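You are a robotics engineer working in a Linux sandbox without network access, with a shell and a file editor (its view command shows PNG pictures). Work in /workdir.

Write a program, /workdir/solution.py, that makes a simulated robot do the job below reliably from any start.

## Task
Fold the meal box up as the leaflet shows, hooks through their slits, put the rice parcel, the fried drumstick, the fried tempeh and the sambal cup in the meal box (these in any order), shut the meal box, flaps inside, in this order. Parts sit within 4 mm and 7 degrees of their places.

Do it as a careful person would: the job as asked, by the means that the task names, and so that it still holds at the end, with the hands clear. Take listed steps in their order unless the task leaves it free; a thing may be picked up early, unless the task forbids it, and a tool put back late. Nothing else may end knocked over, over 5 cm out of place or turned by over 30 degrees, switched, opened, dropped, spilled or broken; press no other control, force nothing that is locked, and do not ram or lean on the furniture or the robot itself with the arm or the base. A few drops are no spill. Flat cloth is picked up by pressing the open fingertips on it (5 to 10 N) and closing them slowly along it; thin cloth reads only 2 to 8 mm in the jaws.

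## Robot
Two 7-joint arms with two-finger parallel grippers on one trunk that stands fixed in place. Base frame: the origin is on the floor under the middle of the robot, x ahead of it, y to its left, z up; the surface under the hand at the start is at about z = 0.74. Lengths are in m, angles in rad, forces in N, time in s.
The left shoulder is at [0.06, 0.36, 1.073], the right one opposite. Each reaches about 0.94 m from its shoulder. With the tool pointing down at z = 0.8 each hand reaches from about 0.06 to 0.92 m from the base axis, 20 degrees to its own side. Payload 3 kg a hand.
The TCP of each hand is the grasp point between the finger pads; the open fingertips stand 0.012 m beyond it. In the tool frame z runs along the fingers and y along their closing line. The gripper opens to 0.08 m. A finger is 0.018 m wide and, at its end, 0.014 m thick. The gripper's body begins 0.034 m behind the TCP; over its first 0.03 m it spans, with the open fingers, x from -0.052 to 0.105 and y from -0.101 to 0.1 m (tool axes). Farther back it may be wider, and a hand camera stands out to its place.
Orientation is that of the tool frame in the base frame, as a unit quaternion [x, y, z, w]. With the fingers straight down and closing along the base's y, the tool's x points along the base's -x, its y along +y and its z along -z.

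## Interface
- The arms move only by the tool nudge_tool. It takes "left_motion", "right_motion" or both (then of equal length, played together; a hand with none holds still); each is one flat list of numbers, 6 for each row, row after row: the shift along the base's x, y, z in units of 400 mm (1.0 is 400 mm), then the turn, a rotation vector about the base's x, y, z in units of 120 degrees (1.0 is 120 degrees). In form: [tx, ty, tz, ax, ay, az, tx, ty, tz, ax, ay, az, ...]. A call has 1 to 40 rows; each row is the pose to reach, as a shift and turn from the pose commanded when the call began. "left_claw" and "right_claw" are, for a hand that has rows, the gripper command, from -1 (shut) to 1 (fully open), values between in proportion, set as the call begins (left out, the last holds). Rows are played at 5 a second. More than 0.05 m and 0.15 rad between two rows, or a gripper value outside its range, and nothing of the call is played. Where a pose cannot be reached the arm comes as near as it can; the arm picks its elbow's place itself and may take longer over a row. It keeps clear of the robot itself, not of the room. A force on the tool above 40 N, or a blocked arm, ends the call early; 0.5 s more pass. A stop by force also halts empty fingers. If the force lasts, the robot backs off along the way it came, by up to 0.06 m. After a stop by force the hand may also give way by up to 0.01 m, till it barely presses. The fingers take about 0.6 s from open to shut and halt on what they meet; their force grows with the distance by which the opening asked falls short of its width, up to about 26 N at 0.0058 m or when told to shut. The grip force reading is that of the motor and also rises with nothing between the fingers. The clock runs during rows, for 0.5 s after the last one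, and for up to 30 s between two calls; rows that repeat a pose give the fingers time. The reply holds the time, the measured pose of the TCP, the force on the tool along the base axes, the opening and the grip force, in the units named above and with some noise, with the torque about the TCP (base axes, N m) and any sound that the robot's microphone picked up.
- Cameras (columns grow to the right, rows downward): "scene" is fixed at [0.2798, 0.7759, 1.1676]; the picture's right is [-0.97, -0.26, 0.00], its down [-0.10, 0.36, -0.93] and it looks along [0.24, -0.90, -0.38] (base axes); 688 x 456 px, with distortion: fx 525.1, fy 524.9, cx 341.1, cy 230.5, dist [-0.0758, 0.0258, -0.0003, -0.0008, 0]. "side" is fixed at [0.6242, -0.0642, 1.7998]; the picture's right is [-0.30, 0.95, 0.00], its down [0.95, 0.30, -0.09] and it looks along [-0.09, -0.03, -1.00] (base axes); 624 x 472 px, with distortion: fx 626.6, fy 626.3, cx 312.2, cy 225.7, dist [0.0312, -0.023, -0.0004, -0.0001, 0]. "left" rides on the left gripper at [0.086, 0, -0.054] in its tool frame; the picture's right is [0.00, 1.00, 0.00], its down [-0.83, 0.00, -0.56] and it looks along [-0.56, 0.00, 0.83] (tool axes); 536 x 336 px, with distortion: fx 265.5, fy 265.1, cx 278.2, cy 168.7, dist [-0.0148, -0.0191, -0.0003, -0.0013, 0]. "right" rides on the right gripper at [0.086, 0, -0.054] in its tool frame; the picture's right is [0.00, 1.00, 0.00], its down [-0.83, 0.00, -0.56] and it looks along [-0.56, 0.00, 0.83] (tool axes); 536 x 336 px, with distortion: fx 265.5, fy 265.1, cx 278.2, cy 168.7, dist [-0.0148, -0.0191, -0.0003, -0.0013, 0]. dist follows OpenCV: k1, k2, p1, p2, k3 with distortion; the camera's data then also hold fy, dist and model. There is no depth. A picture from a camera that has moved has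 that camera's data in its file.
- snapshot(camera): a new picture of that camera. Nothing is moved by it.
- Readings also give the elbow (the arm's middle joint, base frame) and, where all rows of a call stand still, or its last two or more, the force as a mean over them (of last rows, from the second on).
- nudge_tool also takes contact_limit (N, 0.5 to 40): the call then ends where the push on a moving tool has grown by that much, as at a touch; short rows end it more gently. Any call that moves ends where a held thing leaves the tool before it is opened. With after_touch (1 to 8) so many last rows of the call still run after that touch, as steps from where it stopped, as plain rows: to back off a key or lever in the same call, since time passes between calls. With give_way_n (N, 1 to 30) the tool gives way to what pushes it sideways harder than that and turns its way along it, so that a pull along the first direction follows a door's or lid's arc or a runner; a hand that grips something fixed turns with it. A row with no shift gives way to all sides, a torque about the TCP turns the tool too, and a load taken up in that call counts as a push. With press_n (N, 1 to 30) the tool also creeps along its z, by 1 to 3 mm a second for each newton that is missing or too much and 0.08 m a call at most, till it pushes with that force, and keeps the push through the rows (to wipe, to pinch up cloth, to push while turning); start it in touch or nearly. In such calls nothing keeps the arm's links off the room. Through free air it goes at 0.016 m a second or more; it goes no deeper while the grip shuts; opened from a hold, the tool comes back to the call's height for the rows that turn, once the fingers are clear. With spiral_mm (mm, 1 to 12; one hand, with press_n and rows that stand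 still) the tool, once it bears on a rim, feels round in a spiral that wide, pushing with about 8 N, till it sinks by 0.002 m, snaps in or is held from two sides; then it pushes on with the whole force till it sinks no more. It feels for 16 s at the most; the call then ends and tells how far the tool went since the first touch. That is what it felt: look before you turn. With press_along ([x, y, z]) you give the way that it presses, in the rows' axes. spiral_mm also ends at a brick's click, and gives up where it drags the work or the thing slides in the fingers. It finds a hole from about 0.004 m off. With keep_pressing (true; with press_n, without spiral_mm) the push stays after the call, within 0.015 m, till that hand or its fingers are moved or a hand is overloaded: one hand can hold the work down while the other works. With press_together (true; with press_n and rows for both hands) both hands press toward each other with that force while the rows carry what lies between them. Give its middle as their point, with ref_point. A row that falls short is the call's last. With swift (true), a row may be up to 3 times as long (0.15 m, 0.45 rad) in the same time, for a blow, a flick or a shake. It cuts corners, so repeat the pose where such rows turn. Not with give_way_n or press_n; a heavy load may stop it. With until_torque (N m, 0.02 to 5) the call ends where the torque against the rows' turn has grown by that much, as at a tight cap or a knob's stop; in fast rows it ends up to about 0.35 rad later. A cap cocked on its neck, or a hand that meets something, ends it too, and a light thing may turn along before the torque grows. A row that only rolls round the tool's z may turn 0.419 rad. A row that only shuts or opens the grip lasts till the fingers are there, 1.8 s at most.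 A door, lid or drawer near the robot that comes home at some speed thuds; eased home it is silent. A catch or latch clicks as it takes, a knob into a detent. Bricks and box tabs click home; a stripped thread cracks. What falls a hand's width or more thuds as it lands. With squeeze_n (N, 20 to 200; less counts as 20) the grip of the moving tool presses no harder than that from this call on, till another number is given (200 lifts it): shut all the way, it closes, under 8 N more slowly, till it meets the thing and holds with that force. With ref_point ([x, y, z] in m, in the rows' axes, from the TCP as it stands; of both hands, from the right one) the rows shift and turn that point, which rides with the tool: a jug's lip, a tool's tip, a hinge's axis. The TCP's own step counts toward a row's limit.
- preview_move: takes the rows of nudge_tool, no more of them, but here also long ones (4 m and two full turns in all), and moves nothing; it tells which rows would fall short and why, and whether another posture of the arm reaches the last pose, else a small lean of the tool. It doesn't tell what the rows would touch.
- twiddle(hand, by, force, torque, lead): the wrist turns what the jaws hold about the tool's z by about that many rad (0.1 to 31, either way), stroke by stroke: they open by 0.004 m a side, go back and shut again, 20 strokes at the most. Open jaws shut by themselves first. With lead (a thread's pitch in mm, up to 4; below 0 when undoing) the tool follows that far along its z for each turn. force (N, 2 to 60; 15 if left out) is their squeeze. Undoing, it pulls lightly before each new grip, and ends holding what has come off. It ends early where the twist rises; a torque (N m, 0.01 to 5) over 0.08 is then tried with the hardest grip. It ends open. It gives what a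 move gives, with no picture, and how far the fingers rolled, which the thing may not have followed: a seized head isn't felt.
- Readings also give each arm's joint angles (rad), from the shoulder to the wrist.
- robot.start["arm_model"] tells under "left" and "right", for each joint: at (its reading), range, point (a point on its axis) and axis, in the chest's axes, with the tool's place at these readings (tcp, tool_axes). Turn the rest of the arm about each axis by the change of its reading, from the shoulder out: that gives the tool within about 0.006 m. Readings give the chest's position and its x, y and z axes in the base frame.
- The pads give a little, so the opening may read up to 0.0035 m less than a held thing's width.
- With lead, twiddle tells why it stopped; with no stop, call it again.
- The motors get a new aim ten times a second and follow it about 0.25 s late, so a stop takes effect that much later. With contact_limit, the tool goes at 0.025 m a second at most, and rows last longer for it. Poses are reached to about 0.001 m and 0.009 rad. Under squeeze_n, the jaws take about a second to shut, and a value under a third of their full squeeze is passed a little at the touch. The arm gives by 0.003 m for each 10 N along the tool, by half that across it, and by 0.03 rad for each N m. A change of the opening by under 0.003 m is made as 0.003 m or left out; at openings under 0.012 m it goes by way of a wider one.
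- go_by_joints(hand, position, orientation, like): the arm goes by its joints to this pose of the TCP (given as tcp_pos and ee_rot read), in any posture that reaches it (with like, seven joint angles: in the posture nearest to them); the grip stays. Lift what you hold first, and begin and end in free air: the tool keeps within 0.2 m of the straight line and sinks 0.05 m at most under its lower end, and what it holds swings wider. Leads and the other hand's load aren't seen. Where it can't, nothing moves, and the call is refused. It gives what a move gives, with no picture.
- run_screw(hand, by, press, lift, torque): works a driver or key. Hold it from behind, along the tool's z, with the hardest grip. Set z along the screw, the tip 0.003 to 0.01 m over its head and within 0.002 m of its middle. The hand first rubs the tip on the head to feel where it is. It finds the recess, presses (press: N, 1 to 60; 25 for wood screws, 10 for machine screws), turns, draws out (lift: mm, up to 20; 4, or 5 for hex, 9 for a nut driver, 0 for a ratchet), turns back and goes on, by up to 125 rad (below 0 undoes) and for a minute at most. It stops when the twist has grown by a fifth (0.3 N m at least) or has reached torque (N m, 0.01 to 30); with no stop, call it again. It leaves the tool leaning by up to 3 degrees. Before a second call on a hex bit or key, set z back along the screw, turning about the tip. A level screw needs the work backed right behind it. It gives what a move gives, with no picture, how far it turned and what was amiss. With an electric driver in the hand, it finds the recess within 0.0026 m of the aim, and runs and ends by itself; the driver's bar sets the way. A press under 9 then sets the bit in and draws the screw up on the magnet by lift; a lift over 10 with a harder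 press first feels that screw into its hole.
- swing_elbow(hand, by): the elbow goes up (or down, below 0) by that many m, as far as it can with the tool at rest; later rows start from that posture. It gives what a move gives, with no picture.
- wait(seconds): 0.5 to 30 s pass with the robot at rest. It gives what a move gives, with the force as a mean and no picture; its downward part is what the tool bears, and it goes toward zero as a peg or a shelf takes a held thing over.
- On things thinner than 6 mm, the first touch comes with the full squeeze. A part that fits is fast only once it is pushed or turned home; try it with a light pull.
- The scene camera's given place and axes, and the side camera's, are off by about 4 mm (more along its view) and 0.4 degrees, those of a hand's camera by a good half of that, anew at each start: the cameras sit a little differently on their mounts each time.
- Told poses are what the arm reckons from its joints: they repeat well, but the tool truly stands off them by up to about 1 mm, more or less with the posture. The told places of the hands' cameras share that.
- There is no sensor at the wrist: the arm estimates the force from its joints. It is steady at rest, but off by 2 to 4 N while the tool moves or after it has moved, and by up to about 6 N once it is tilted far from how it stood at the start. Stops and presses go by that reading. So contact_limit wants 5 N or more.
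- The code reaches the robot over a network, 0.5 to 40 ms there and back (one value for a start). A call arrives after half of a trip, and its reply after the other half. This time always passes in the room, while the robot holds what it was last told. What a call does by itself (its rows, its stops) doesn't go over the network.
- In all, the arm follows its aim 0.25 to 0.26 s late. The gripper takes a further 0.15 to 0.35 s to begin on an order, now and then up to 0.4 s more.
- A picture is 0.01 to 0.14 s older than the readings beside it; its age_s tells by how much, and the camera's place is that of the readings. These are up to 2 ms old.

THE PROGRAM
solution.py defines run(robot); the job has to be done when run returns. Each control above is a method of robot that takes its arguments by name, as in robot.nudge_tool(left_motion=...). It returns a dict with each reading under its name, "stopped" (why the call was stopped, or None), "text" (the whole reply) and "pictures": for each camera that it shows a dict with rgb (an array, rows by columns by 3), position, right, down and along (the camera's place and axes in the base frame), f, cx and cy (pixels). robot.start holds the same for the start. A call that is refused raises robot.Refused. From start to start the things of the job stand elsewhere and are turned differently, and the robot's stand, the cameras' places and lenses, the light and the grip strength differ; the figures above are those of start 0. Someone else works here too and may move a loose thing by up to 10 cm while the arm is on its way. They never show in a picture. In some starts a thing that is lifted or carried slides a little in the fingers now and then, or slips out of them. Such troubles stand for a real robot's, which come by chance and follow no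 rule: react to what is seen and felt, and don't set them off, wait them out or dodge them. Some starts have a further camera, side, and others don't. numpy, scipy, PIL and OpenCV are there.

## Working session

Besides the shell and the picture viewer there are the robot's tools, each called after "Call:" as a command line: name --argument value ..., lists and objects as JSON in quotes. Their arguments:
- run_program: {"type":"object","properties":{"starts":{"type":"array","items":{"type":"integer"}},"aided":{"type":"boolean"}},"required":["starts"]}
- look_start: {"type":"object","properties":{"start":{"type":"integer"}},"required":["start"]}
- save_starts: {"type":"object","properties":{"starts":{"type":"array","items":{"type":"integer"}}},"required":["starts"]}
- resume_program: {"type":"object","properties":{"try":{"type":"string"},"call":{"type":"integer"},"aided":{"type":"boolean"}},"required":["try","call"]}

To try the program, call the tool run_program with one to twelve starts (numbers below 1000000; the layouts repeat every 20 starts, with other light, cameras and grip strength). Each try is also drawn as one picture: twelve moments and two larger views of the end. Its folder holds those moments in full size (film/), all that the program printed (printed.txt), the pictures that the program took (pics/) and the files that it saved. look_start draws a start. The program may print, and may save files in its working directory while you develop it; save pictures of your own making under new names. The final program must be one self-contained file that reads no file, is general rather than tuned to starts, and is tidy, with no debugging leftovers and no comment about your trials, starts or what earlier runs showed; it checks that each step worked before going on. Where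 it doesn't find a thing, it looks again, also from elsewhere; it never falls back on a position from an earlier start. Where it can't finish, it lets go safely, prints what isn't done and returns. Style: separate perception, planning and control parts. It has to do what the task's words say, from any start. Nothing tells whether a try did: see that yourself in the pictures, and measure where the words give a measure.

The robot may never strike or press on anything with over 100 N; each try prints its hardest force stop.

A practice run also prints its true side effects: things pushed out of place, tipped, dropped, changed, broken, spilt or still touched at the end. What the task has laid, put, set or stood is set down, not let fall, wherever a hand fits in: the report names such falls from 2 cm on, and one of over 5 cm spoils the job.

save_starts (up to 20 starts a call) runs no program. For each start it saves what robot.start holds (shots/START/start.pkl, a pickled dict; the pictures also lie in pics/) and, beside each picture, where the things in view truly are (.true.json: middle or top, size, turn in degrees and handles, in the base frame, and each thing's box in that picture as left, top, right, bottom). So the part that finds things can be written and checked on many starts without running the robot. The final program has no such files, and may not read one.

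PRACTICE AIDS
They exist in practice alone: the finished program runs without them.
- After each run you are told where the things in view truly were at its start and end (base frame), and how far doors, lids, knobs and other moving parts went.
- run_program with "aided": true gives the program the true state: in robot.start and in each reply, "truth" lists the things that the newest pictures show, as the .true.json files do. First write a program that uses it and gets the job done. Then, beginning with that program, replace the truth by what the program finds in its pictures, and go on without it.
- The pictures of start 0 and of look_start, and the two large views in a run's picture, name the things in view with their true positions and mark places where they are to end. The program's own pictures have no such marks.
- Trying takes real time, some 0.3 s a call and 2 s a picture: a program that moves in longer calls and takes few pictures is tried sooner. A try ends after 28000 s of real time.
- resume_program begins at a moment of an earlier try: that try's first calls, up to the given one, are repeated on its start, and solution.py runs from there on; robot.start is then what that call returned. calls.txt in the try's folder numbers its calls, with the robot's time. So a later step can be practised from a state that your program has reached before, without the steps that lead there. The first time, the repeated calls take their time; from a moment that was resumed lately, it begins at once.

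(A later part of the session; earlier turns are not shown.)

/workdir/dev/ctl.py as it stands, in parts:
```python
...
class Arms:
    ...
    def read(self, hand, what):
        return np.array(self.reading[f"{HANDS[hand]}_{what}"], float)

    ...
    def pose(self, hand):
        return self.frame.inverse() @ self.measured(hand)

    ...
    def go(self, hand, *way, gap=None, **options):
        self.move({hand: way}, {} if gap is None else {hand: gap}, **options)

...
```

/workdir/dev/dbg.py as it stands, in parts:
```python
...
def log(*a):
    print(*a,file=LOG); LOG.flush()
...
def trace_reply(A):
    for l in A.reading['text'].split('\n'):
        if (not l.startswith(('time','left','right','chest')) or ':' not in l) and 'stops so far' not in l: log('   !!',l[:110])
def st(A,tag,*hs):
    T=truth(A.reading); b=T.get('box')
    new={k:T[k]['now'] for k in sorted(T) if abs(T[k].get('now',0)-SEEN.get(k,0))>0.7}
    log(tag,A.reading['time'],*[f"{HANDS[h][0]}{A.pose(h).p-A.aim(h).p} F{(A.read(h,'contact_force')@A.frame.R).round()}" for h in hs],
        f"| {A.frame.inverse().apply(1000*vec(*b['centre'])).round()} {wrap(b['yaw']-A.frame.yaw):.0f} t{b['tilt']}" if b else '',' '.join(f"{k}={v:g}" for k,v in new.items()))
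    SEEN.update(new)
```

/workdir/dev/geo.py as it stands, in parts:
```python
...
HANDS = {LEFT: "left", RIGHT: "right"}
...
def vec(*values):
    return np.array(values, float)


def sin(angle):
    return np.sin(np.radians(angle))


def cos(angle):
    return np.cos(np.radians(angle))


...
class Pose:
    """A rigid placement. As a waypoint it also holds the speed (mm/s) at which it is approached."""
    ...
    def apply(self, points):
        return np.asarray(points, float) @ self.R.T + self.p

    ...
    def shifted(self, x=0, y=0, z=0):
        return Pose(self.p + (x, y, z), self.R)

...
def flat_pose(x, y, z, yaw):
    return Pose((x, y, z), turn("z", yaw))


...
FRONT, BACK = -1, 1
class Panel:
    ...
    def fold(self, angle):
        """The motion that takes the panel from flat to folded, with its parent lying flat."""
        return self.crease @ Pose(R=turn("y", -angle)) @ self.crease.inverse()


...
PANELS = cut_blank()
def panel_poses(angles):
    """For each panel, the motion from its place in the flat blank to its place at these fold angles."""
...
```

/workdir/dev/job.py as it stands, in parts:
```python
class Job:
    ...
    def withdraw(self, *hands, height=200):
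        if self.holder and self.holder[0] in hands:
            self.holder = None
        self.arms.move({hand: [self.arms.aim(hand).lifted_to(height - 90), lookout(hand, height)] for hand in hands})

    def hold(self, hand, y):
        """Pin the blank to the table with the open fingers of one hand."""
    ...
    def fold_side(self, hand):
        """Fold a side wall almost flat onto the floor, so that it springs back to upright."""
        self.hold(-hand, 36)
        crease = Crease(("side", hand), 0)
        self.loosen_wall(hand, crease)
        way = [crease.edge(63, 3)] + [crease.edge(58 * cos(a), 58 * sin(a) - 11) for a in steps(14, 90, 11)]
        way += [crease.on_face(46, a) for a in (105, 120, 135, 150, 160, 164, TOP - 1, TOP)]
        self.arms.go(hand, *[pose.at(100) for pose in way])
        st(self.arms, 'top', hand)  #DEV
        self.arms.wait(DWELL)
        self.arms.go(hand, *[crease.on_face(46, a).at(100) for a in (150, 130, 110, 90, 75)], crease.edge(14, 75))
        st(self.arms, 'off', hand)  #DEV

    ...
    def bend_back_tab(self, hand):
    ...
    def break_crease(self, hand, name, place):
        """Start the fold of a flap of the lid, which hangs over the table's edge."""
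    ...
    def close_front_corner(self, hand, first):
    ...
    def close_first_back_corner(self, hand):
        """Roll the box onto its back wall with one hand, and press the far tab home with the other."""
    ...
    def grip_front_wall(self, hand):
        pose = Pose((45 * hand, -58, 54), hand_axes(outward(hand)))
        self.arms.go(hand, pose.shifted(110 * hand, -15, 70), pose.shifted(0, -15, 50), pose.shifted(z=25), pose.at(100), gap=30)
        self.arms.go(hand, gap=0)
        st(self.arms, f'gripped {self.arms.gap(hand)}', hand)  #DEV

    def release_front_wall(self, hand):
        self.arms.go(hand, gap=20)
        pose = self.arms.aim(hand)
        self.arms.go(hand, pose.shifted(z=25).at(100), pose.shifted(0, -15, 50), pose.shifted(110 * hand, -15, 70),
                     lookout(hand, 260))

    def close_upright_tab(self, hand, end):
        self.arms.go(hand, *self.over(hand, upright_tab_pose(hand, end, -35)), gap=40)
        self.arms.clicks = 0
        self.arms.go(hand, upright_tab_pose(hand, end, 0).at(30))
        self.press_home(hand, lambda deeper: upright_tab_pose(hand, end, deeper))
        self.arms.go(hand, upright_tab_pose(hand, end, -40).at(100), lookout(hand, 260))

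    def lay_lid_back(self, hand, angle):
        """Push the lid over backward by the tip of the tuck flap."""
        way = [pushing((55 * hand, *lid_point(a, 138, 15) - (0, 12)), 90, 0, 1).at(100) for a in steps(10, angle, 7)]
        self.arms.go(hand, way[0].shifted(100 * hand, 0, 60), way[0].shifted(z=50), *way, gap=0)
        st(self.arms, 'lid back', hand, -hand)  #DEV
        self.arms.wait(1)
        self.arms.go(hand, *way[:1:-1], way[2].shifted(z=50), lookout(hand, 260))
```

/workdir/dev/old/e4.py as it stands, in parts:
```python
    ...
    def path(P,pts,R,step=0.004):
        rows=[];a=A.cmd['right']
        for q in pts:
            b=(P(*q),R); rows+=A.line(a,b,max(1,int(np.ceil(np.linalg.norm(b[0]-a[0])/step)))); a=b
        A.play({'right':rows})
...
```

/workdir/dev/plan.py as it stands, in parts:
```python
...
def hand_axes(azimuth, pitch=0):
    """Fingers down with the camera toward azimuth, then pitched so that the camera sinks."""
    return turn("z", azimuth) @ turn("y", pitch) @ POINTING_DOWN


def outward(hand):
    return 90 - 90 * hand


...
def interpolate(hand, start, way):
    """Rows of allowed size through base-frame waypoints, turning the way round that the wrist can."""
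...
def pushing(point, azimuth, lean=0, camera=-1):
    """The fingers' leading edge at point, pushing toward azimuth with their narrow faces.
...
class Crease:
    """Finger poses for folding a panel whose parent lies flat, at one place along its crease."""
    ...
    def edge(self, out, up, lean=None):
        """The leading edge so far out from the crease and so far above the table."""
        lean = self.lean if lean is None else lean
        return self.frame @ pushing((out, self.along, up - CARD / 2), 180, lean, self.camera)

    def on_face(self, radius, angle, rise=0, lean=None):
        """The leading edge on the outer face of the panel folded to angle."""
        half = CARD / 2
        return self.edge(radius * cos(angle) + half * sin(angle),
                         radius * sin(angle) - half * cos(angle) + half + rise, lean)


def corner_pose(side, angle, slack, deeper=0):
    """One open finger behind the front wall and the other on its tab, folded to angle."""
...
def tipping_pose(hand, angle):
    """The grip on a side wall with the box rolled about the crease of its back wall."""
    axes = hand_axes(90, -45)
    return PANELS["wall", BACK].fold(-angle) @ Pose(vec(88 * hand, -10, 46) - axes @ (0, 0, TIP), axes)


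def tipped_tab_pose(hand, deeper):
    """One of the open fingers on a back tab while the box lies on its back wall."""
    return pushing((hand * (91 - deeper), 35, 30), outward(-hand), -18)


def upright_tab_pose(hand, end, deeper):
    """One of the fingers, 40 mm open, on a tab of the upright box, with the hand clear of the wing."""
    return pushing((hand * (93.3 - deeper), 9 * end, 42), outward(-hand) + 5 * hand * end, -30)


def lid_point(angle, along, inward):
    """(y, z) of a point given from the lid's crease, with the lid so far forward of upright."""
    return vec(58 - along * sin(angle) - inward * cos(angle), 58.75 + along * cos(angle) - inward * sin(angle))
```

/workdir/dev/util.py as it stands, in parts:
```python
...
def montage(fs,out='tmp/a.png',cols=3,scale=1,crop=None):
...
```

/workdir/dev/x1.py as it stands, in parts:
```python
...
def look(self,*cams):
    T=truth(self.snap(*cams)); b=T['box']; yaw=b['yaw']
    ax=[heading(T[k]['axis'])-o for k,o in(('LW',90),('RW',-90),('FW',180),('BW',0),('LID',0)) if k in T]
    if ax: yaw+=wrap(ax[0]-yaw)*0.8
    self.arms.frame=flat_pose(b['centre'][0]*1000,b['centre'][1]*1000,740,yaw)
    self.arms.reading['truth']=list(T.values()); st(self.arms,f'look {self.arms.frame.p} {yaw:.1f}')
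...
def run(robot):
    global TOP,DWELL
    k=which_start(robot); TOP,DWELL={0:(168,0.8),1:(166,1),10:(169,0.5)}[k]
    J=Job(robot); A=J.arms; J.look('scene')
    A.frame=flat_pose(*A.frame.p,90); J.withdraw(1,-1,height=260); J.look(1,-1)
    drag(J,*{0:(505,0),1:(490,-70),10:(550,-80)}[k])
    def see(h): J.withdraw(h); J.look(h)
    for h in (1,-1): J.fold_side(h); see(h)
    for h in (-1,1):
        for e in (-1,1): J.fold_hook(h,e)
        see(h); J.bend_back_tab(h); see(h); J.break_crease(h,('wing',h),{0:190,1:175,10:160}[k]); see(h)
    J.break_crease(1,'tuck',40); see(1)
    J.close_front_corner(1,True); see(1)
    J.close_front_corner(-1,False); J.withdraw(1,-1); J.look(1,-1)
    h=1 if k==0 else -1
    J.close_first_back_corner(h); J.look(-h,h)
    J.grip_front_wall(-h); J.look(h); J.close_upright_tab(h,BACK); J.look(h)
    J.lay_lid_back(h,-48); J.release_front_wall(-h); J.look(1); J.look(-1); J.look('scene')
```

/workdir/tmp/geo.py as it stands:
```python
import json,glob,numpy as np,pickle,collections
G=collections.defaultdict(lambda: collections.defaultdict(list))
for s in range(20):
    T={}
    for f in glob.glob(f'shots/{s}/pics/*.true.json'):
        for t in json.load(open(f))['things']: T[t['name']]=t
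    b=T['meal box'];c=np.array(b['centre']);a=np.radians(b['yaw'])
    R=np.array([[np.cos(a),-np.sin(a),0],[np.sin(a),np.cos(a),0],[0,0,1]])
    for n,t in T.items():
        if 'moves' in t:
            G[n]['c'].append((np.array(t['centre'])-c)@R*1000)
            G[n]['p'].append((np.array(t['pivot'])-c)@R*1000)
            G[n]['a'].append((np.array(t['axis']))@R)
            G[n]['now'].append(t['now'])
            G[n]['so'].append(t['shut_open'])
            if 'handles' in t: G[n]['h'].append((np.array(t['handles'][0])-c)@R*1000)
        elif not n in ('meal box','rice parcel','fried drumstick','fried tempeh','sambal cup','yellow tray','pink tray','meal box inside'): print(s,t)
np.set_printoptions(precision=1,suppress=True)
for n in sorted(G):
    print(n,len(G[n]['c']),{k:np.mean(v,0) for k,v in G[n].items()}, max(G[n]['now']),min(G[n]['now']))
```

```bash
cd /workdir && cat > dev/clear.py <<'EOF'
"""hand/panel clearances"""
import numpy as np
from scipy.spatial import ConvexHull
exec(open('/workdir/dev/geo.py').read()+open('/workdir/dev/plan.py').read())
def slab(rows): return np.array([(x,y,12-h) for h,x0,x1,y0,y1 in rows for x in(x0,x1) for y in(y0,y1)],float)
def hand_parts(gap):
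    g=gap/2; P={}
    for s in(1,-1):
        P[f'tip{s}']=slab([(0,-9,9,s*g,s*(g+14)),(18,-9,9,s*g,s*(g+16))])
        P[f'fin{s}']=slab([(18,-10.5,10.5,s*g,s*(g+17)),(33,-10.5,10.5,s*g,s*(g+26)),(46,-10.5,10.5,s*g,s*(g+26))])
    P['palm']=slab([(45.5,-16,16,-95,95),(52,-19.5,19.5,-98,98),(60,-21,21,-101,101),(100,-29,29,-101,101),(115,-31,31,-85,85)])
    P['bulge']=slab([(57.5,-52.5,0,-16,16),(92,-52.5,0,-16,16)])
    P['cam']=slab([(59,84,94,-13,13),(76,70,107,-13,13),(92,78,100,-13,13)])
    P['rod']=slab([(66,78,86,-7,7),(80,10,86,-7,7),(100,10,30,-7,7)])
    P['link7']=np.array([(44*cos(a),44*sin(a),12-h) for a in range(0,360,30) for h in(112,210)])
    return P
def panel_pts(angles,step=2):
    out={}
    for n,T in panel_poses(angles).items():
        o=PANELS[n].outline; lo,hi=o.min(0),o.max(0)
        g=np.array([(x,y) for x in np.arange(lo[0],hi[0],step) for y in np.arange(lo[1],hi[1],step) if cv2.pointPolygonTest(o.astype('f4'),(x,y),False)>=0]+[a+(b-a)*t for a,b in zip(o,np.roll(o,1,0)) for t in np.linspace(0,1,80)])
        out[n]=T.apply(np.c_[g,np.full(len(g),.75)])
    return out
def dist(hull,pts):
    e=ConvexHull(hull).equations; return (pts@e[:,:3].T+e[:,3]).max(1).min()
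def check(tag,pose,gap,angles,box=Pose(),other=None,lim=6):
    r=[]; PP=panel_pts(angles)
    for k,h in hand_parts(gap).items():
        h=pose.apply(h)
        if not k.startswith(('tip','fin')) and h[:,2].min()<42: r.append(f'{k}-z {h[:,2].min():.0f}')
        for n,p in PP.items():
            d=dist(h,box.apply(p))-.75
            if d<lim: r.append(f'{k}-{n} {d:.1f}')
        if other:
            for k2,h2 in hand_parts(other[1]).items():
                h2=other[0].apply(h2); d=dist((h[:,None]-h2[None]).reshape(-1,3),np.zeros((1,3)))
                if d<lim+4: r.append(f'{k}-OTHER{k2} {d:.1f}')
    print(tag,'; '.join(r))
EOF
cat > tmp/c1.py <<'EOF'
exec(open('/workdir/dev/clear.py').read())
H=lambda h,y:(Pose((55*h,y,13.5),hand_axes(outward(h),4)),80)
a={('side',-1):91}
check('hold',*H(-1,36),a)
check('top',Crease(('side',1),0).on_face(46,168),0,{**a,('side',1):168},other=H(-1,36))
check('90',Crease(('side',1),0).edge(0,47),0,{**a,('side',1):90},other=H(-1,36))
a['side',1]=91
for s in(1,-1):
    for e in(1,-1): a['hook',s,e]=90
for t in (60,84,100,125): check(f'tab{t}',Crease(('tab',1,1),88).on_face(30 if t>90 else 37,t),0,{**a,('tab',1,1):t},other=H(-1,56))
a['tab',1,1]=a['tab',-1,1]=61
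check('wing0',Crease(('wing',1),160,15).edge(21,-8),0,a,other=H(-1,56))
check('wing72',Crease(('wing',1),160,15).edge(19*cos(72)+2.3,19*sin(72)-8),0,{**a,('wing',1):72},other=H(-1,56))
a['wing',1]=a['wing',-1]=33
check('tuck72',Crease('tuck',40,15).edge(25*cos(72)+2.3,25*sin(72)-8),0,{**a,'tuck':72},other=H(-1,56))
a['tuck']=33
a['wall',-1]=90
for t in(0,45,90): check(f'corner{t}',corner_pose(1,t,.3),60,{**a,('tab',1,-1):t},other=H(-1,56))
a['tab',1,-1]=a['tab',-1,-1]=90
check('hold',*H(-1,56),a)
check('pinch',tipping_pose(1,0),30,a)
a['wall',1]=90; B=PANELS['wall',1].fold(-90)
check('tipped',tipping_pose(1,90),1.5,a,B)
check('tipped push',tipped_tab_pose(-1,3),80,{**a,('tab',-1,1):90},B,other=(tipping_pose(1,90),0))
a['tab',-1,1]=90
G=Pose((-45,-58,54),hand_axes(180))
check('grip',G,30,a)
check('upright',upright_tab_pose(1,1,0),40,{**a,('tab',1,1):90},other=(G,0))
check('upright',upright_tab_pose(1,1,-35),40,a,other=(G,0))
check('upright f',upright_tab_pose(1,-1,0),40,{**a,('tab',1,1):90},other=(G,0))
for t in(10,-20,-48): check('lid',pushing((55,*lid_point(t,138,15)-(0,12)),90,0,1),0,{**a,'lid':t},other=(G,0))
EOF
python3 tmp/c1.py
```

```text
hold tip1-('wall', 1) -0.5; tip-1-floor -0.5
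top tip1-('side', 1) -0.0; tip-1-('side', 1) -0.0; bulge-OTHERbulge 5.9
90 tip1-('side', 1) -0.8; fin1-('side', 1) 5.5; tip-1-('side', 1) -0.8; fin-1-('side', 1) 5.5
tab60 tip1-('tab', 1, 1) -1.6; tip1-('hook', 1, 1) -1.6; tip-1-('tab', 1, 1) -1.6; tip-1-('hook', 1, 1) 0.2
tab84 tip1-('tab', 1, 1) -0.3; tip1-('hook', 1, 1) -0.3; tip-1-('tab', 1, 1) -0.3; tip-1-('hook', 1, 1) 0.2
tab100 tip1-('tab', 1, 1) -0.0; tip1-('hook', 1, 1) 1.7; fin1-('side', 1) 5.5; tip-1-('tab', 1, 1) -0.0; tip-1-('hook', 1, 1) 1.7
tab125 tip1-('tab', 1, 1) -0.1; tip1-('hook', 1, 1) 5.6; fin1-('side', 1) 3.8; tip-1-('tab', 1, 1) -0.1; tip-1-('hook', 1, 1) 5.6
wing0 tip1-('wing', 1) -4.0; tip-1-('wing', 1) -4.0; palm-z 34; palm-('side', 1) 0.8; palm-('tab', 1, 1) 3.2; palm-('hook', 1, 1) -4.6; bulge-z 36
wing72 tip1-('wing', 1) -2.4; fin1-('wing', 1) 5.7; tip-1-('wing', 1) -2.4; fin-1-('wing', 1) 5.7; palm-('side', 1) 4.6
tuck72 tip1-tuck -2.4; fin1-tuck 5.7; tip-1-tuck -2.4; fin-1-tuck 5.7
corner0 tip1-('tab', 1, -1) -0.1; tip1-('hook', 1, -1) 3.6; fin1-('tab', 1, -1) 1.3; tip-1-('wall', -1) 0.4; fin-1-('wall', -1) 1.7
corner45 tip1-('tab', 1, -1) 0.3; tip1-('hook', 1, -1) 4.8; fin1-('tab', 1, -1) 1.0; tip-1-('wall', -1) 0.2; fin-1-('wall', -1) 1.5
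corner90 tip1-('side', 1) 2.0; tip1-('tab', 1, -1) 0.4; fin1-('side', 1) 3.0; fin1-('tab', 1, -1) 0.7; tip-1-('wall', -1) 0.4; fin-1-('wall', -1) 1.2
hold tip1-('wall', 1) -0.5; tip1-lid 5.2; tip-1-floor -0.5
pinch 
tipped tip1-('side', 1) 0.7; tip1-('tab', 1, -1) 2.0; fin1-('side', 1) 0.9; fin1-('tab', 1, -1) 1.0; tip-1-('side', 1) -1.0; tip-1-('tab', 1, -1) 2.3; fin-1-('side', 1) -1.0; fin-1-('tab', 1, -1) 2.3
tipped push tip1-('side', -1) -0.4; tip1-('tab', -1, 1) -2.2; tip1-('hook', -1, 1) 0.4; fin1-('side', -1) 3.0; palm-floor 5.3; palm-('side', -1) 5.3; palm-('tab', -1, -1) 3.0; palm-('hook', -1, -1) 4.0
grip 
upright tip1-('side', 1) 5.0; tip1-('tab', 1, -1) 3.5; tip-1-('side', 1) 1.8; tip-1-('tab', 1, 1) -0.3; fin-1-('wing', 1) 4.2; fin-1-('tab', 1, 1) 5.5; palm-('wing', 1) 1.6; cam-z 42
upright cam-z 42
upright f tip1-('side', 1) 1.8; tip1-('tab', 1, -1) -0.5; fin1-('tab', 1, -1) 5.5; tip-1-('side', 1) 5.0; tip-1-('tab', 1, 1) 3.5; cam-z 42
lid tip1-tuck -1.0; fin1-tuck 5.3; tip-1-tuck -1.0; fin-1-tuck 5.3; palm-OTHERlink7 0.8
lid tip1-tuck -1.0; fin1-tuck 5.2; tip-1-tuck -1.0; fin-1-tuck 5.2
lid tip1-tuck -3.3; fin1-tuck 5.1; tip-1-tuck -3.3; fin-1-tuck 5.1
```

```bash
cd /workdir && python3 - <<'EOF'
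import re
def sub(f,a,b):
    s=open(f).read(); assert a in s,(f,a); open(f,'w').write(s.replace(a,b))
sub('dev/plan.py','vec(88 * hand, -10, 46)','vec(87.5 * hand, -4, 46)')
sub('dev/plan.py','outward(-hand), -18)','outward(-hand), -22)')
sub('dev/plan.py','pushing((hand * (93.3 - deeper), 9 * end, 42), outward(-hand) + 5 * hand * end, -30)','pushing((hand * (91 - deeper), 19 * end, 42), outward(-hand), -31)')
sub('dev/plan.py','40 mm open','20 mm open')
sub('dev/job.py','-35)), gap=40)','-35)), gap=20)')
sub('dev/job.py','Pose((45 * hand, -58, 54), hand_axes(outward(hand)))','Pose((45 * hand, -58, 54), hand_axes(outward(hand), 12))')
sub('dev/job.py','self.hold(-hand, 36)','self.hold(-hand, 40)')
sub('dev/x1.py',"see(h); J.bend_back_tab(h); see(h); J.break_crease(h,('wing',h),{0:190,1:175,10:160}[k]); see(h)","see(h); J.break_crease(h,('wing',h),{0:190,1:175,10:170}[k]); J.bend_back_tab(h); see(h)")
EOF
cat > dev/sub.py <<'EOF'
def sub(f,a,b):
    f='/workdir/dev/'+f; s=open(f).read(); assert a in s,(f,a); open(f,'w').write(s.replace(a,b))
EOF
python3 dev/mk.py geo.py dbg.py plan.py ctl.py job.py x1.py && python3 dev/fake.py 1
```

```text
calls 139 pics 37 time 320.2
```

Call:
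run_program --starts '[0,1,10]' --aided true

```text
start 0: the program crashed; ended at 174 s after 93 calls; force stops 0; side effects: meal box is still touched; meal box back is still touched; meal box back right tab is still touched; meal box back right hook is still touched; picture: runs/019_start0/film.png
truly, at the start (base frame, m): meal box middle [0.578, -0.067, 0.741], turned 86.0 degrees; rice parcel middle [0.559, -0.395, 0.76], turned 132.0 degrees; meal box inside top [0.578, -0.067, 0.741], turned 86.0 degrees; fried drumstick middle [0.51, 0.307, 0.759], turned 94.0 degrees; fried tempeh middle [0.601, 0.321, 0.753], turned 80.0 degrees; sambal cup middle [0.626, -0.327, 0.757], turned 136.0 degrees; yellow tray middle [0.536, 0.32, 0.746], turned 86.0 degrees; meal box back left hook middle [0.493, -0.196, 0.741], turned to 0.0 degrees (shut 90.0, open 0.0); meal box back right hook middle [0.511, 0.073, 0.741], turned to 0.0 degrees (shut 90.0, open 0.0); meal box back left corner tab middle [0.486, -0.169, 0.741], turned to 0.0 degrees (shut 90.0, open 0.0); meal box left lid wing middle [0.399, -0.15, 0.741], turned to 0.0 degrees (shut 90.0, open 0.0); meal box back right corner tab middle [0.5, 0.048, 0.741], turned to 0.0 degrees (shut 90.0, open 0.0); meal box left wall middle [0.57, -0.184, 0.741], turned to 0.0 degrees (shut 90.0, open 0.0); meal box right wall middle [0.586, 0.05, 0.741], turned to 0.0 degrees (shut 90.0, open 0.0); meal box right lid wing middle [0.412, 0.04, 0.741], turned to 0.0 degrees (shut 90.0, open 0.0); pink tray middle [0.587, -0.366, 0.746], turned 136.0 degrees
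truly, at the end (base frame, m): meal box middle [0.512, 0.0, 0.741], turned 90.0 degrees; rice parcel middle [0.559, -0.395, 0.76], turned 132.0 degrees; meal box inside top [0.512, 0.0, 0.741], turned 90.0 degrees; fried drumstick middle [0.51, 0.307, 0.759], turned 94.0 degrees; fried tempeh middle [0.601, 0.321, 0.753], turned 80.0 degrees; sambal cup middle [0.626, -0.327, 0.757], turned 136.0 degrees; meal box back right hook middle [0.436, 0.094, 0.781], turned to 91.0 degrees (shut 90.0, open 0.0); meal box back right corner tab middle [0.427, 0.095, 0.759], turned to 76.9 degrees (shut 90.0, open 0.0); meal box back left corner tab middle [0.426, -0.099, 0.757], turned to 62.0 degrees (shut 90.0, open 0.0); meal box back left hook middle [0.435, -0.105, 0.778], turned to 88.5 degrees (shut 90.0, open 0.0); meal box back wall middle [0.425, 0.0, 0.741], turned to 0.0 degrees (shut 90.0, open 0.0); meal box left wall middle [0.511, -0.088, 0.77], turned to 91.3 degrees (shut 90.0, open 0.0); meal box right wall middle [0.512, 0.087, 0.77], turned to 91.0 degrees (shut 90.0, open 0.0); meal box right lid wing middle [0.34, 0.095, 0.747], turned to 33.5 degrees (shut 90.0, open 0.0); meal box left lid wing middle [0.339, -0.093, 0.747], turned to 35.0 degrees (shut 90.0, open 0.0); meal box lid middle [0.339, 0.001, 0.741], turned to 0.8 degrees (shut 90.0, open 0.0)
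truly, parts that move: meal box back left hook turns from 90 (shut) to 0 (open) degrees: 0 at the start, -0.2 to 172 on the way, 88.5 at the end; meal box back right hook turns from 90 (shut) to 0 (open) degrees: 0 at the start, -0.2 to 172 on the way, 91 at the end; meal box back left corner tab turns from 90 (shut) to 0 (open) degrees: 0 at the start, -0.1 to 125.6 on the way, 62 at the end; meal box left lid wing turns from 90 (shut) to 0 (open) degrees: 0 at the start, -0.1 to 74.7 on the way, 35 at the end; meal box back right corner tab turns from 90 (shut) to 0 (open) degrees: 0 at the start, -0.1 to 76.9 on the way, 76.9 at the end; meal box left wall turns from 90 (shut) to 0 (open) degrees: 0 at the start, 0 to 167.7 on the way, 91.3 at the end; meal box right wall turns from 90 (shut) to 0 (open) degrees: 0 at the start, 0 to 168.6 on the way, 91 at the end; meal box right lid wing turns from 90 (shut) to 0 (open) degrees: 0 at the start, 0 to 72.2 on the way, 33.5 at the end
Traceback (most recent call last):
  File "solution.py", line 556, in run
    see(h); J.break_crease(h,('wing',h),{0:190,1:175,10:170}[k]); J.bend_back_tab(h); see(h)
                                                                  ~~~~~~~~~~~~~~~^^^
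  File "solution.py", line 430, in bend_back_tab
    self.arms.go(hand, *way, *[crease.on_face(30, a).at(60) for a in (100, 112, 120, 125)])
    ~~~~~~~~~~~~^^^^^^^^^^^^^^^^^^^^^^^^^^^^^^^^^^^^^^^^^^^^^^^^^^^^^^^^^^^^^^^^^^^^^^^^^^^
  File "solution.py", line 302, in go
    self.move({hand: way}, {} if gap is None else {hand: gap}, **options)
    ~~~~~~~~~^^^^^^^^^^^^^^^^^^^^^^^^^^^^^^^^^^^^^^^^^^^^^^^^^^^^^^^^^^^^
  File "solution.py", line 312, in move
    self.play({hand: path[first:first + 40] for hand, path in paths.items()}, gaps, options)
    ~~~~~~~~~^^^^^^^^^^^^^^^^^^^^^^^^^^^^^^^^^^^^^^^^^^^^^^^^^^^^^^^^^^^^^^^^^^^^^^^^^^^^^^^
  File "solution.py", line 339, in play
    raise Setback("an arm fell short of its pose")
<run_path>.Setback: an arm fell short of its pose

start 1: the program crashed; ended at 11 s after 7 calls; force stops 1, the hardest at 40 N; side effects: meal box is still touched; picture: runs/019_start1/film.png
truly, at the start (base frame, m): meal box middle [0.61, -0.163, 0.741], turned 81.0 degrees; rice parcel middle [0.618, -0.413, 0.76], turned -103.0 degrees; meal box inside top [0.61, -0.163, 0.741], turned 81.0 degrees; fried drumstick middle [0.562, 0.283, 0.759], turned -87.0 degrees; fried tempeh middle [0.471, 0.271, 0.753], turned -101.0 degrees; sambal cup middle [0.524, -0.398, 0.757], turned -99.0 degrees; meal box right lid wing middle [0.455, -0.04, 0.741], turned to 0.0 degrees (shut 90.0, open 0.0); meal box back right hook middle [0.557, -0.017, 0.741], turned to 0.0 degrees (shut 90.0, open 0.0); meal box back right corner tab middle [0.543, -0.041, 0.741], turned to 0.0 degrees (shut 90.0, open 0.0); meal box right wall middle [0.629, -0.047, 0.741], turned to 0.0 degrees (shut 90.0, open 0.0); meal box lid middle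 [0.439, -0.134, 0.741], turned to -0.0 degrees (shut 90.0, open 0.0); meal box back left hook middle [0.513, -0.283, 0.741], turned to 0.0 degrees (shut 90.0, open 0.0); meal box left wall middle [0.591, -0.278, 0.741], turned to 0.0 degrees (shut 90.0, open 0.0); yellow tray middle [0.536, 0.27, 0.746], turned -95.0 degrees; meal box back left corner tab middle [0.508, -0.256, 0.741], turned to 0.0 degrees (shut 90.0, open 0.0); pink tray middle [0.579, -0.406, 0.746], turned -99.0 degrees
truly, at the end (base frame, m): meal box middle [0.606, -0.158, 0.741], turned 81.0 degrees; rice parcel middle [0.618, -0.413, 0.76], turned -103.0 degrees; meal box inside top [0.606, -0.158, 0.741], turned 81.0 degrees; fried drumstick middle [0.562, 0.283, 0.759], turned -87.0 degrees; fried tempeh middle [0.471, 0.271, 0.753], turned -101.0 degrees; sambal cup middle [0.524, -0.398, 0.757], turned -99.0 degrees; meal box back wall middle [0.52, -0.144, 0.741], turned to 0.0 degrees (shut 90.0, open 0.0); meal box front wall middle [0.692, -0.172, 0.741], turned to 0.0 degrees (shut 90.0, open 0.0); meal box left wall middle [0.587, -0.274, 0.741], turned to 0.8 degrees (shut 90.0, open 0.0); meal box right wall middle [0.625, -0.042, 0.741], turned to 0.4 degrees (shut 90.0, open 0.0); meal box back left corner tab middle [0.504, -0.252, 0.741], turned to 0.2 degrees (shut 90.0, open 0.0); meal box back right corner tab middle [0.539, -0.037, 0.741], turned to 0.1 degrees (shut 90.0, open 0.0); meal box back left hook middle [0.509, -0.279, 0.741], turned to -0.0 degrees (shut 90.0, open 0.0); meal box back right hook middle [0.552, -0.013, 0.741], turned to -0.0 degrees (shut 90.0, open 0.0); meal box lid middle [0.435, -0.13, 0.741], turned to -0.1 degrees (shut 90.0, open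 0.0); meal box front left corner tab middle [0.673, -0.279, 0.741], turned to 0.0 degrees (shut 90.0, open 0.0)
truly, parts that move: meal box right lid wing turns from 90 (shut) to 0 (open) degrees: 0 at the start, 0 to 0 on the way, 0 at the end; meal box back right hook turns from 90 (shut) to 0 (open) degrees: 0 at the start, 0 to 0 on the way, -0 at the end; meal box back right corner tab turns from 90 (shut) to 0 (open) degrees: 0 at the start, 0 to 0.1 on the way, 0.1 at the end; meal box right wall turns from 90 (shut) to 0 (open) degrees: 0 at the start, 0 to 0.4 on the way, 0.4 at the end; meal box lid turns from 90 (shut) to 0 (open) degrees: -0 at the start, -0.1 to -0 on the way, -0.1 at the end; meal box back left hook turns from 90 (shut) to 0 (open) degrees: 0 at the start, 0 to 0 on the way, -0 at the end; meal box left wall turns from 90 (shut) to 0 (open) degrees: 0 at the start, 0 to 0.8 on the way, 0.8 at the end; meal box back left corner tab turns from 90 (shut) to 0 (open) degrees: 0 at the start, 0 to 0.2 on the way, 0.2 at the end
Traceback (most recent call last):
  File "solution.py", line 551, in run
    drag(J,*{0:(505,0),1:(490,-70),10:(550,-80)}[k])
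    ~~~~^^^^^^^^^^^^^^^^^^^^^^^^^^^^^^^^^^^^^^^^^^^^
  File "solution.py", line 544, in drag
    A.go(h,*way); st(A,'dragged',h)
    ~~~~^^^^^^^^
  File "solution.py", line 302, in go
    self.move({hand: way}, {} if gap is None else {hand: gap}, **options)
    ~~~~~~~~~^^^^^^^^^^^^^^^^^^^^^^^^^^^^^^^^^^^^^^^^^^^^^^^^^^^^^^^^^^^^
  File "solution.py", line 312, in move
    self.play({hand: path[first:first + 40] for hand, path in paths.items()}, gaps, options)
    ~~~~~~~~~^^^^^^^^^^^^^^^^^^^^^^^^^^^^^^^^^^^^^^^^^^^^^^^^^^^^^^^^^^^^^^^^^^^^^^^^^^^^^^^
  File "solution.py", line 332, in play
    raise Setback(f"a move was stopped: {self.reading['stopped']}")
<run_path>.Setback: a move was stopped: stopped in row 3 (right hand): the force on the tool passed its limit at 40 N (the readings are from after the stop); the commanded pose is now the measured one

start 10: the program crashed; ended at 19 s after 8 calls; force stops 0; side effects: none; picture: runs/019_start10/film.png
truly, at the start (base frame, m): meal box middle [0.686, -0.26, 0.741], turned 54.0 degrees; rice parcel middle [0.685, -0.539, 0.76], turned 24.0 degrees; meal box inside top [0.686, -0.26, 0.741], turned 54.0 degrees; fried drumstick middle [0.627, 0.256, 0.759], turned 18.0 degrees; fried tempeh middle [0.663, 0.172, 0.753], turned 4.0 degrees; sambal cup middle [0.73, -0.623, 0.757], turned 28.0 degrees; meal box back left hook middle [0.545, -0.324, 0.741], turned to 0.0 degrees (shut 90.0, open 0.0); meal box back left corner tab middle [0.553, -0.297, 0.741], turned to 0.0 degrees (shut 90.0, open 0.0); meal box left wall middle [0.617, -0.354, 0.741], turned to 0.0 degrees (shut 90.0, open 0.0); meal box tuck flap middle [0.489, -0.116, 0.741], turned to 0.0 degrees (shut 90.0, open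 0.0); meal box front left hook middle [0.668, -0.414, 0.741], turned to 0.0 degrees (shut 90.0, open 0.0); meal box left lid wing middle [0.49, -0.235, 0.741], turned to 0.0 degrees (shut 90.0, open 0.0); meal box right lid wing middle [0.603, -0.081, 0.741], turned to 0.0 degrees (shut 90.0, open 0.0); meal box front left corner tab middle [0.691, -0.398, 0.741], turned to 0.0 degrees (shut 90.0, open 0.0); yellow tray middle [0.646, 0.235, 0.746], turned 10.0 degrees; meal box lid middle [0.546, -0.158, 0.741], turned to -0.0 degrees (shut 90.0, open 0.0)
truly, at the end (base frame, m): meal box middle [0.563, -0.093, 0.741], turned 83.0 degrees; rice parcel middle [0.685, -0.539, 0.76], turned 24.0 degrees; meal box inside top [0.563, -0.093, 0.742], turned 83.0 degrees; fried drumstick middle [0.627, 0.256, 0.759], turned 18.0 degrees; fried tempeh middle [0.663, 0.172, 0.753], turned 4.0 degrees; sambal cup middle [0.73, -0.623, 0.757], turned 28.0 degrees; meal box back wall middle [0.477, -0.083, 0.741], turned to 0.1 degrees (shut 90.0, open 0.0); meal box back right corner tab middle [0.492, 0.025, 0.741], turned to 0.5 degrees (shut 90.0, open 0.0); meal box right wall middle [0.578, 0.023, 0.741], turned to 0.6 degrees (shut 90.0, open 0.0); meal box back left corner tab middle [0.465, -0.191, 0.741], turned to 0.7 degrees (shut 90.0, open 0.0); meal box lid middle [0.392, -0.072, 0.741], turned to -0.4 degrees (shut 90.0, open 0.0); meal box back right hook middle [0.504, 0.05, 0.741], turned to -0.0 degrees (shut 90.0, open 0.0); meal box front wall middle [0.65, -0.104, 0.741], turned to 0.3 degrees (shut 90.0, open 0.0); meal box left wall middle [0.549, -0.21, 0.741], turned to 0.9 degrees (shut 90.0, open 0.0); meal box back left hook middle [0.471,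 -0.218, 0.741], turned to -0.0 degrees (shut 90.0, open 0.0); meal box right lid wing middle [0.404, 0.023, 0.741], turned to 0.1 degrees (shut 90.0, open 0.0)
truly, parts that move: meal box back left hook turns from 90 (shut) to 0 (open) degrees: 0 at the start, 0 to 0 on the way, -0 at the end; meal box back left corner tab turns from 90 (shut) to 0 (open) degrees: 0 at the start, 0 to 0.7 on the way, 0.7 at the end; meal box left wall turns from 90 (shut) to 0 (open) degrees: 0 at the start, 0 to 0.9 on the way, 0.9 at the end; meal box tuck flap turns from 90 (shut) to 0 (open) degrees: 0 at the start, 0 to 0 on the way, 0 at the end; meal box front left hook turns from 90 (shut) to 0 (open) degrees: 0 at the start, 0 to 0 on the way, 0 at the end; meal box left lid wing turns from 90 (shut) to 0 (open) degrees: 0 at the start, 0 to 0 on the way, 0 at the end; meal box right lid wing turns from 90 (shut) to 0 (open) degrees: 0 at the start, 0 to 0.1 on the way, 0.1 at the end; meal box front left corner tab turns from 90 (shut) to 0 (open) degrees: 0 at the start, 0 to 0 on the way, 0 at the end
Traceback (most recent call last):
  File "solution.py", line 551, in run
    drag(J,*{0:(505,0),1:(490,-70),10:(550,-80)}[k])
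    ~~~~^^^^^^^^^^^^^^^^^^^^^^^^^^^^^^^^^^^^^^^^^^^^
  File "solution.py", line 545, in drag
    J.withdraw(1,-1,height=260); J.look(1,-1)
    ~~~~~~~~~~^^^^^^^^^^^^^^^^^
  File "solution.py", line 355, in withdraw
    self.arms.move({hand: [self.arms.aim(hand).lifted_to(height - 90), lookout(hand, height)] for hand in hands})
    ~~~~~~~~~~~~~~^^^^^^^^^^^^^^^^^^^^^^^^^^^^^^^^^^^^^^^^^^^^^^^^^^^^^^^^^^^^^^^^^^^^^^^^^^^^^^^^^^^^^^^^^^^^^^^
  File "solution.py", line 312, in move
    self.play({hand: path[first:first + 40] for hand, path in paths.items()}, gaps, options)
    ~~~~~~~~~^^^^^^^^^^^^^^^^^^^^^^^^^^^^^^^^^^^^^^^^^^^^^^^^^^^^^^^^^^^^^^^^^^^^^^^^^^^^^^^
  File "solution.py", line 339, in play
    raise Setback("an arm fell short of its pose")
<run_path>.Setback: an arm fell short of its pose
```

```bash
cd /workdir; cat runs/019_start0/log.txt
```

```text
look [578. -67. 740.] 86.0 1.1 | [0. 0. 1.] 0 t0 
look [578. -67. 740.] 86.0 4.4 | [0. 0. 1.] 0 t0 
press 9.8 r[ 0.7 -0.4  8.4] F[-3.  6. 17.] | [ 1. -1.  1.] 0 t0 
dragged 12.9 r[ 0.3 -4.5  8.5] F[-3. -5. 13.] | [57. 69.  1.] 3 t0 LW=0.9
look [512.  -5. 740.] 89.3 16.6 | [0. 0. 1.] -0 t0 
press 21.8 r[ 1.  -0.6  8.5] F[-4.  7. 18.] | [1. 0. 1.] -0 t0 
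dragged 22.7 r[-0.1 -3.9  8.4] F[-3. -2. 15.] | [5. 3. 1.] 1 t0 
look [508.   0. 740.] 89.5 26.6 | [0. 0. 1.] 0 t0 
hold 30.4 r[ 0.2 -0.3  9. ] F[-3.  8. 23.] | [0. 0. 1.] 0 t0 
look [508.   0. 740.] 89.5 30.4 | [0. 0. 1.] 0 t0 
caught up 1.1 du -1.4 37.1 l[2.6 0.3 0.7] F[ 6. -1.  1.] | [ 0. -1.  1.] 0 t0 
prised 40.0 l[ 2.3 -0.3  2.3] F[ 8. -0.  4.] | [ 0. -1.  1.] 0 t0 RW=41.1
loose 41.0 l[0.1 1.  0.2] F[-1.  1. -0.] | [ 0. -1.  1.] 0 t0 RW=15
top 45.7 l[-0.1  0.6  0.1] F[ 0. -1.  2.] | [ 0. -1.  1.] 0 t0 RW=168.6
off 48.8 l[ 0.3  0.1 -0.2] F[-0. -1. -1.] | [ 0. -1.  1.] 0 t0 RW=91.2
look [509.   0. 740.] 89.5 50.1 | [0. 0. 1.] 0 t0 
hold 56.3 l[-0.6  0.   9. ] F[ 5.  6. 23.] | [-1. -0.  1.] -1 t0 
look [509.  -1. 740.] 89.3 56.3 | [0. 0. 1.] -0 t0 
caught up 0.7 du -1.0 62.5 r[-3.  -0.3  0. ] F[-5.  1.  0.] | [0. 0. 1.] -0 t0 LW=-0
prised 65.4 r[-2.8 -0.3  1.8] F[-7.  1.  4.] | [0. 0. 1.] 1 t0 LW=41.6
loose 66.3 r[0.2 1.2 0. ] F[ 2.  2. -1.] | [0. 0. 1.] 1 t0 LW=15.4
top 70.6 r[-0.2  0.3  0.4] F[ 2.  2. -0.] | [0. 0. 1.] 1 t0 LW=167.7
off 73.6 r[-1.   0.8  0.5] F[ 1.  1. -1.] | [0. 0. 1.] 1 t0 LW=91.4
look [509.  -1. 740.] 89.5 75.7 | [0. 0. 1.] 0 t0 
hold 79.7 l[-0.4 -0.7  9.2] F[ 4.  7. 23.] | [0. 0. 1.] 0 t0 
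look [509.  -1. 740.] 89.5 79.7 | [0. 0. 1.] 0 t0 
caught up 0.6 du -0.5 85.5 r[-3.5 -0.2  0. ] F[-4. -2. -1.] | [ 0. -1.  1.] 0 t0 
hook 89.2 r[-0.4  0.2  0.9] F[2. 0. 0.] | [ 0. -1.  1.] 0 t0 FLH=172
off 90.1 r[-0.6  0.3  0. ] F[-0.  1. -1.] | [ 0. -1.  1.] 0 t0 FLH=88.9
caught up 0.4 du -0.5 95.6 r[-3.5  0.6  0.4] F[-9.  3.  2.] | [ 0. -1.  1.] 0 t0 
hook 99.3 r[ 0.1 -0.2  1.2] F[2. 3. 2.] | [ 0. -1.  1.] -1 t0 BLH=172
off 100.3 r[-0.3  0.   0.2] F[-0.  1. -0.] | [ 0. -1.  1.] -1 t0 BLH=89.5
look [510.  -1. 740.] 89.3 101.8 | [0. 0. 1.] -0 t0 
hold 105.2 l[-0.   0.3  9.1] F[ 6.  5. 24.] | [1. 0. 1.] 1 t0 
look [510.   0. 740.] 89.5 105.2 | [0. 0. 1.] 0 t0 
('wing', -1) met 109.5 r[-2.1 -0.1  0.3] F[-7.  0.  4.] | [-1. -0.  1.] -1 t0 BLH=88.4
top 113.6 r[-0.2 -0.1  0.4] F[-1.  2.  0.] | [-1.  1.  1.] -1 t0 LWG=74.7
off 114.5 r[ 0.2 -0.2  0.5] F[ 1. -0. -1.] | [-1.  1.  1.] -1 t0 LWG=35
caught up 0.4 du 0.2 118.2 r[-4.2 -0.1  0.2] F[-10.  -1.  -0.] | [-1. -0.  1.] -1 t0 BLH=154.2
tab 121.9 r[-0.5  0.3 -0.1] F[-0.  1. -0.] | [-1. -0.  1.] -1 t0 BLH=88.5 BLT=125.6
off 123.6 r[-0.5  0.4  0.4] F[ 1.  0. -1.] | [-1. -0.  1.] -1 t0 BLT=62.1
look [510.  -1. 740.] 88.9 125.1 | [0. 0. 1.] 0 t0 
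hold 131.2 r[ 0.4 -0.6  8.8] F[-3.  8. 20.] | [0. 0. 1.] 0 t0 FLH=87.7
look [510.  -1. 740.] 89.3 131.2 | [0. 0. 1.] -0 t0 
caught up 0.8 du -0.7 137.5 l[ 3.3 -0.4  1. ] F[ 6. -1. -0.] | [ 1. -1.  1.] -0 t0 
hook 141.3 l[-0.2  0.1  1.3] F[ 1. -0. -0.] | [ 0. -1.  1.] -0 t0 FRH=172
off 142.2 l[-0.1  0.1  0.5] F[ 1.  0. -1.] | [ 0. -1.  1.] -0 t0 FRH=88.7
caught up 0.7 du -0.9 147.7 l[3.1 0.1 0.1] F[10.  1.  2.] | [ 0. -1.  1.] -0 t0 
hook 151.4 l[-0.2 -0.   1.2] F[1. 1. 2.] | [ 0. -1.  1.] -0 t0 BRH=172
off 152.3 l[-0.2  0.   0.9] F[ 1. -0. -2.] | [ 0. -1.  1.] -0 t0 BRH=88.9
look [512.  -1. 740.] 89.3 154.0 | [0. 0. 1.] -0 t0 
hold 157.6 r[-0.2 -0.6  8.8] F[-3.  7. 21.] | [-0.  1.  1.] -0 t0 
look [511.  -1. 740.] 89.3 157.6 | [0. 0. 1.] -0 t0 
('wing', 1) met 161.9 l[1.4 0.  0.4] F[7. 1. 0.] | [ 0. -1.  1.] -0 t0 BRH=87.9
top 166.0 l[-0.1  0.6  0.9] F[3. 0. 0.] | [ 1. -1.  1.] 1 t0 RWG=72.2
off 167.0 l[-0.5  0.2  0.3] F[-1.  0.  0.] | [ 1. -1.  1.] 1 t0 LID=0.9 RWG=33.5
caught up 0.7 du -0.8 170.7 l[3.2 0.4 0.4] F[ 8. -0.  1.] | [ 1. -1.  1.] 1 t0 BRH=118.8
SHORT [(1, array([82.7, 88. , 37.8]), array([107.7,  88.3,  52. ]), [-1.944, -0.372, 2.656, 2.538, 0.581, 0.314, -1.401])]
```

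```bash
cd /workdir && cat runs/019_start10/log.txt runs/019_start1/log.txt; ls runs/019_start0/film; python3 -c "
import sys; sys.path.insert(0,'dev')
from util import *
montage([sorted(glob.glob('runs/019_start%d/film/*.png'%k))[i] for k,i in ((0,11),(10,11))])"
```

```text
look [ 686. -260.  740.] 53.9 1.1 | [0. 0. 1.] 0 t0 
look [ 686. -260.  740.] 53.9 4.6 | [0. 0. 1.] 0 t0 
press 10.7 r[ 0.8 -0.1  8.4] F[-2.  5. 17.] | [0. 0. 1.] 0 t0 
dragged 17.7 r[ 1.9 -3.9  8.5] F[-2. -7. 15.] | [ 63. 196.   1.] 29 t0 LW=0.9
SHORT [(1, array([170.,   0., 260.]), array([149.7,  62.3, 259.5]), [0.485, 1.143, 0.295, 0.483, -0.106, 1.468, -1.201]), (-1, array([-170.,    0.,  260.]), array([ 47.3, 240.2, 161.2]), [0.649, 0.227, -0.103, 2.26, 0.038, 0.658, 0.518])]
look [ 610. -163.  740.] 80.9 1.1 | [0. 0. 1.] 0 t0 
look [ 610. -163.  740.] 80.9 4.5 | [0. 0. 1.] 0 t0 
press 10.1 r[ 0.2 -0.8  8.5] F[-6.  6. 18.] | [ 1. -1.  1.] 0 t0 
   !! stopped in row 3 (right hand): the force on the tool passed its limit at 40 N (the readings are from after the
00_0s.png
01_10s.png
02_30s.png
03_46s.png
04_59s.png
05_71s.png
06_89s.png
07_102s.png
08_114s.png
09_131s.png
10_160s.png
11_174s.png
```

View /workdir/tmp/a.png

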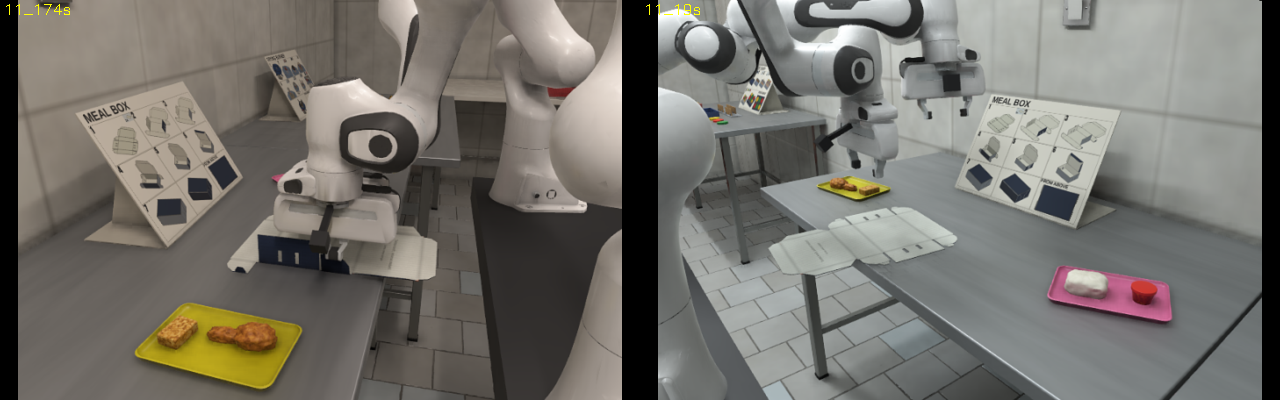

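```bash
cd /workdir && tail -5 runs/019_start0/calls.txt && cat > dev/x2.py <<'EOF'
def preview(A,h,*way):
    path=interpolate(h,A.commanded[h],[A.frame@p for p in way]); o=A.commanded[h]; rows=[]
    for p in path[:40]: rows+=list((p.p-o.p)/400)+list(Rotation.from_matrix(p.R@o.R.T).as_rotvec()/np.radians(120))
    r=A.robot.preview_move(**{HANDS[h]+'_motion':[float(x) for x in rows]}); log({k:v for k,v in r.items() if k not in('truth','pictures')})
def js(A): log([(A.reading[n+'_joint angles'],A.reading[n+'_elbow']) for n in HANDS.values()])
def run(robot):
    J=Job(robot); A=J.arms; A.frame=flat_pose(511,-1,740,89.3); js(A)
    c=Crease(('tab',1,1),88)
    preview(A,1,*[c.on_face(33,a) for a in range(10,126,10)])
    A.go(1,c.edge(50,3)); J.withdraw(1); js(A)
    p=A.commanded[1]
    A.reading=robot.go_by_joints(hand='left',position=list(p.p/1000),orientation=list(Rotation.from_matrix(p.R).as_quat()),like=[.2,0,.1,2.3,0,.9,-1.2]); js(A); log(A.reading['text'])
    st(A,'gbj',1)
    A.reading=robot.swing_elbow(hand='left',by=0.1); js(A); st(A,'sw',1)
    A.go(1,c.edge(50,50),c.edge(45,3)); js(A); st(A,'back',1)
    preview(A,1,*[c.on_face(33,a) for a in range(10,126,10)])
EOF
python3 dev/mk.py geo.py dbg.py plan.py ctl.py job.py x1.py x2.py
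```

```text
89 166.0 s nudge_tool
90 167.0 s nudge_tool
91 168.6 s nudge_tool
92 170.7 s nudge_tool
93 173.6 s nudge_tool
```

```bash
cd /workdir && cat > dev/x2.py <<'EOF'
def preview(A,h,*way):
    path=interpolate(h,A.commanded[h],[A.frame@p for p in way]); o=A.commanded[h]; rows=[]
    for p in path[:40]: rows+=list((p.p-o.p)/400)+list(Rotation.from_matrix(p.R@o.R.T).as_rotvec()/np.radians(120))
    r=A.robot.preview_move(**{HANDS[h]+'_motion':[float(x) for x in rows]}); log(list(r),r['text'][:700])
def js(A): log([(A.reading[n+'_joint angles'],A.reading[n+'_elbow']) for n in HANDS.values()])
def run(robot):
    log(robot.start['text'])
    J=Job(robot); A=J.arms; A.frame=flat_pose(511,-1,740,89.3); js(A)
    A.commanded[-1]=A.commanded[-1].shifted(z=-8.8); J.holder=(-1,56); J.rise=.3
    c=Crease(('tab',1,1),88)
    preview(A,1,*[c.on_face(30,a) for a in range(80,126,10)])
    def see(h): J.withdraw(h); J.look(h); js(A)
    try: A.go(1,*[c.on_face(30,a) for a in (80,90,100,112,120,125)])
    except Setback: log(A.reading['text'])
    A.go(1,c.edge(42,42)); see(1)
    p=A.commanded[1]
    A.reading=robot.go_by_joints(hand='left',position=list(p.p/1000),orientation=list(Rotation.from_matrix(p.R).as_quat()),like=[.2,0,.1,2.3,0,.9,-1.2]); js(A); trace_reply(A)
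    st(A,'gbj',1,-1)
    J.break_crease(1,'tuck',40); see(1)
    J.close_front_corner(1,True); see(1)
    J.close_front_corner(-1,False); J.withdraw(1,-1); J.look(1,-1)
    h=1
    J.close_first_back_corner(h); J.look(-h,h); js(A)
    J.grip_front_wall(-h); J.look(h); J.close_upright_tab(h,BACK); J.look(h)
    J.lay_lid_back(h,-48); J.release_front_wall(-h); J.look(1); J.look(-1); J.look('scene')
EOF
python3 dev/mk.py geo.py dbg.py plan.py ctl.py job.py x1.py x2.py
```

```text
(no output)
```

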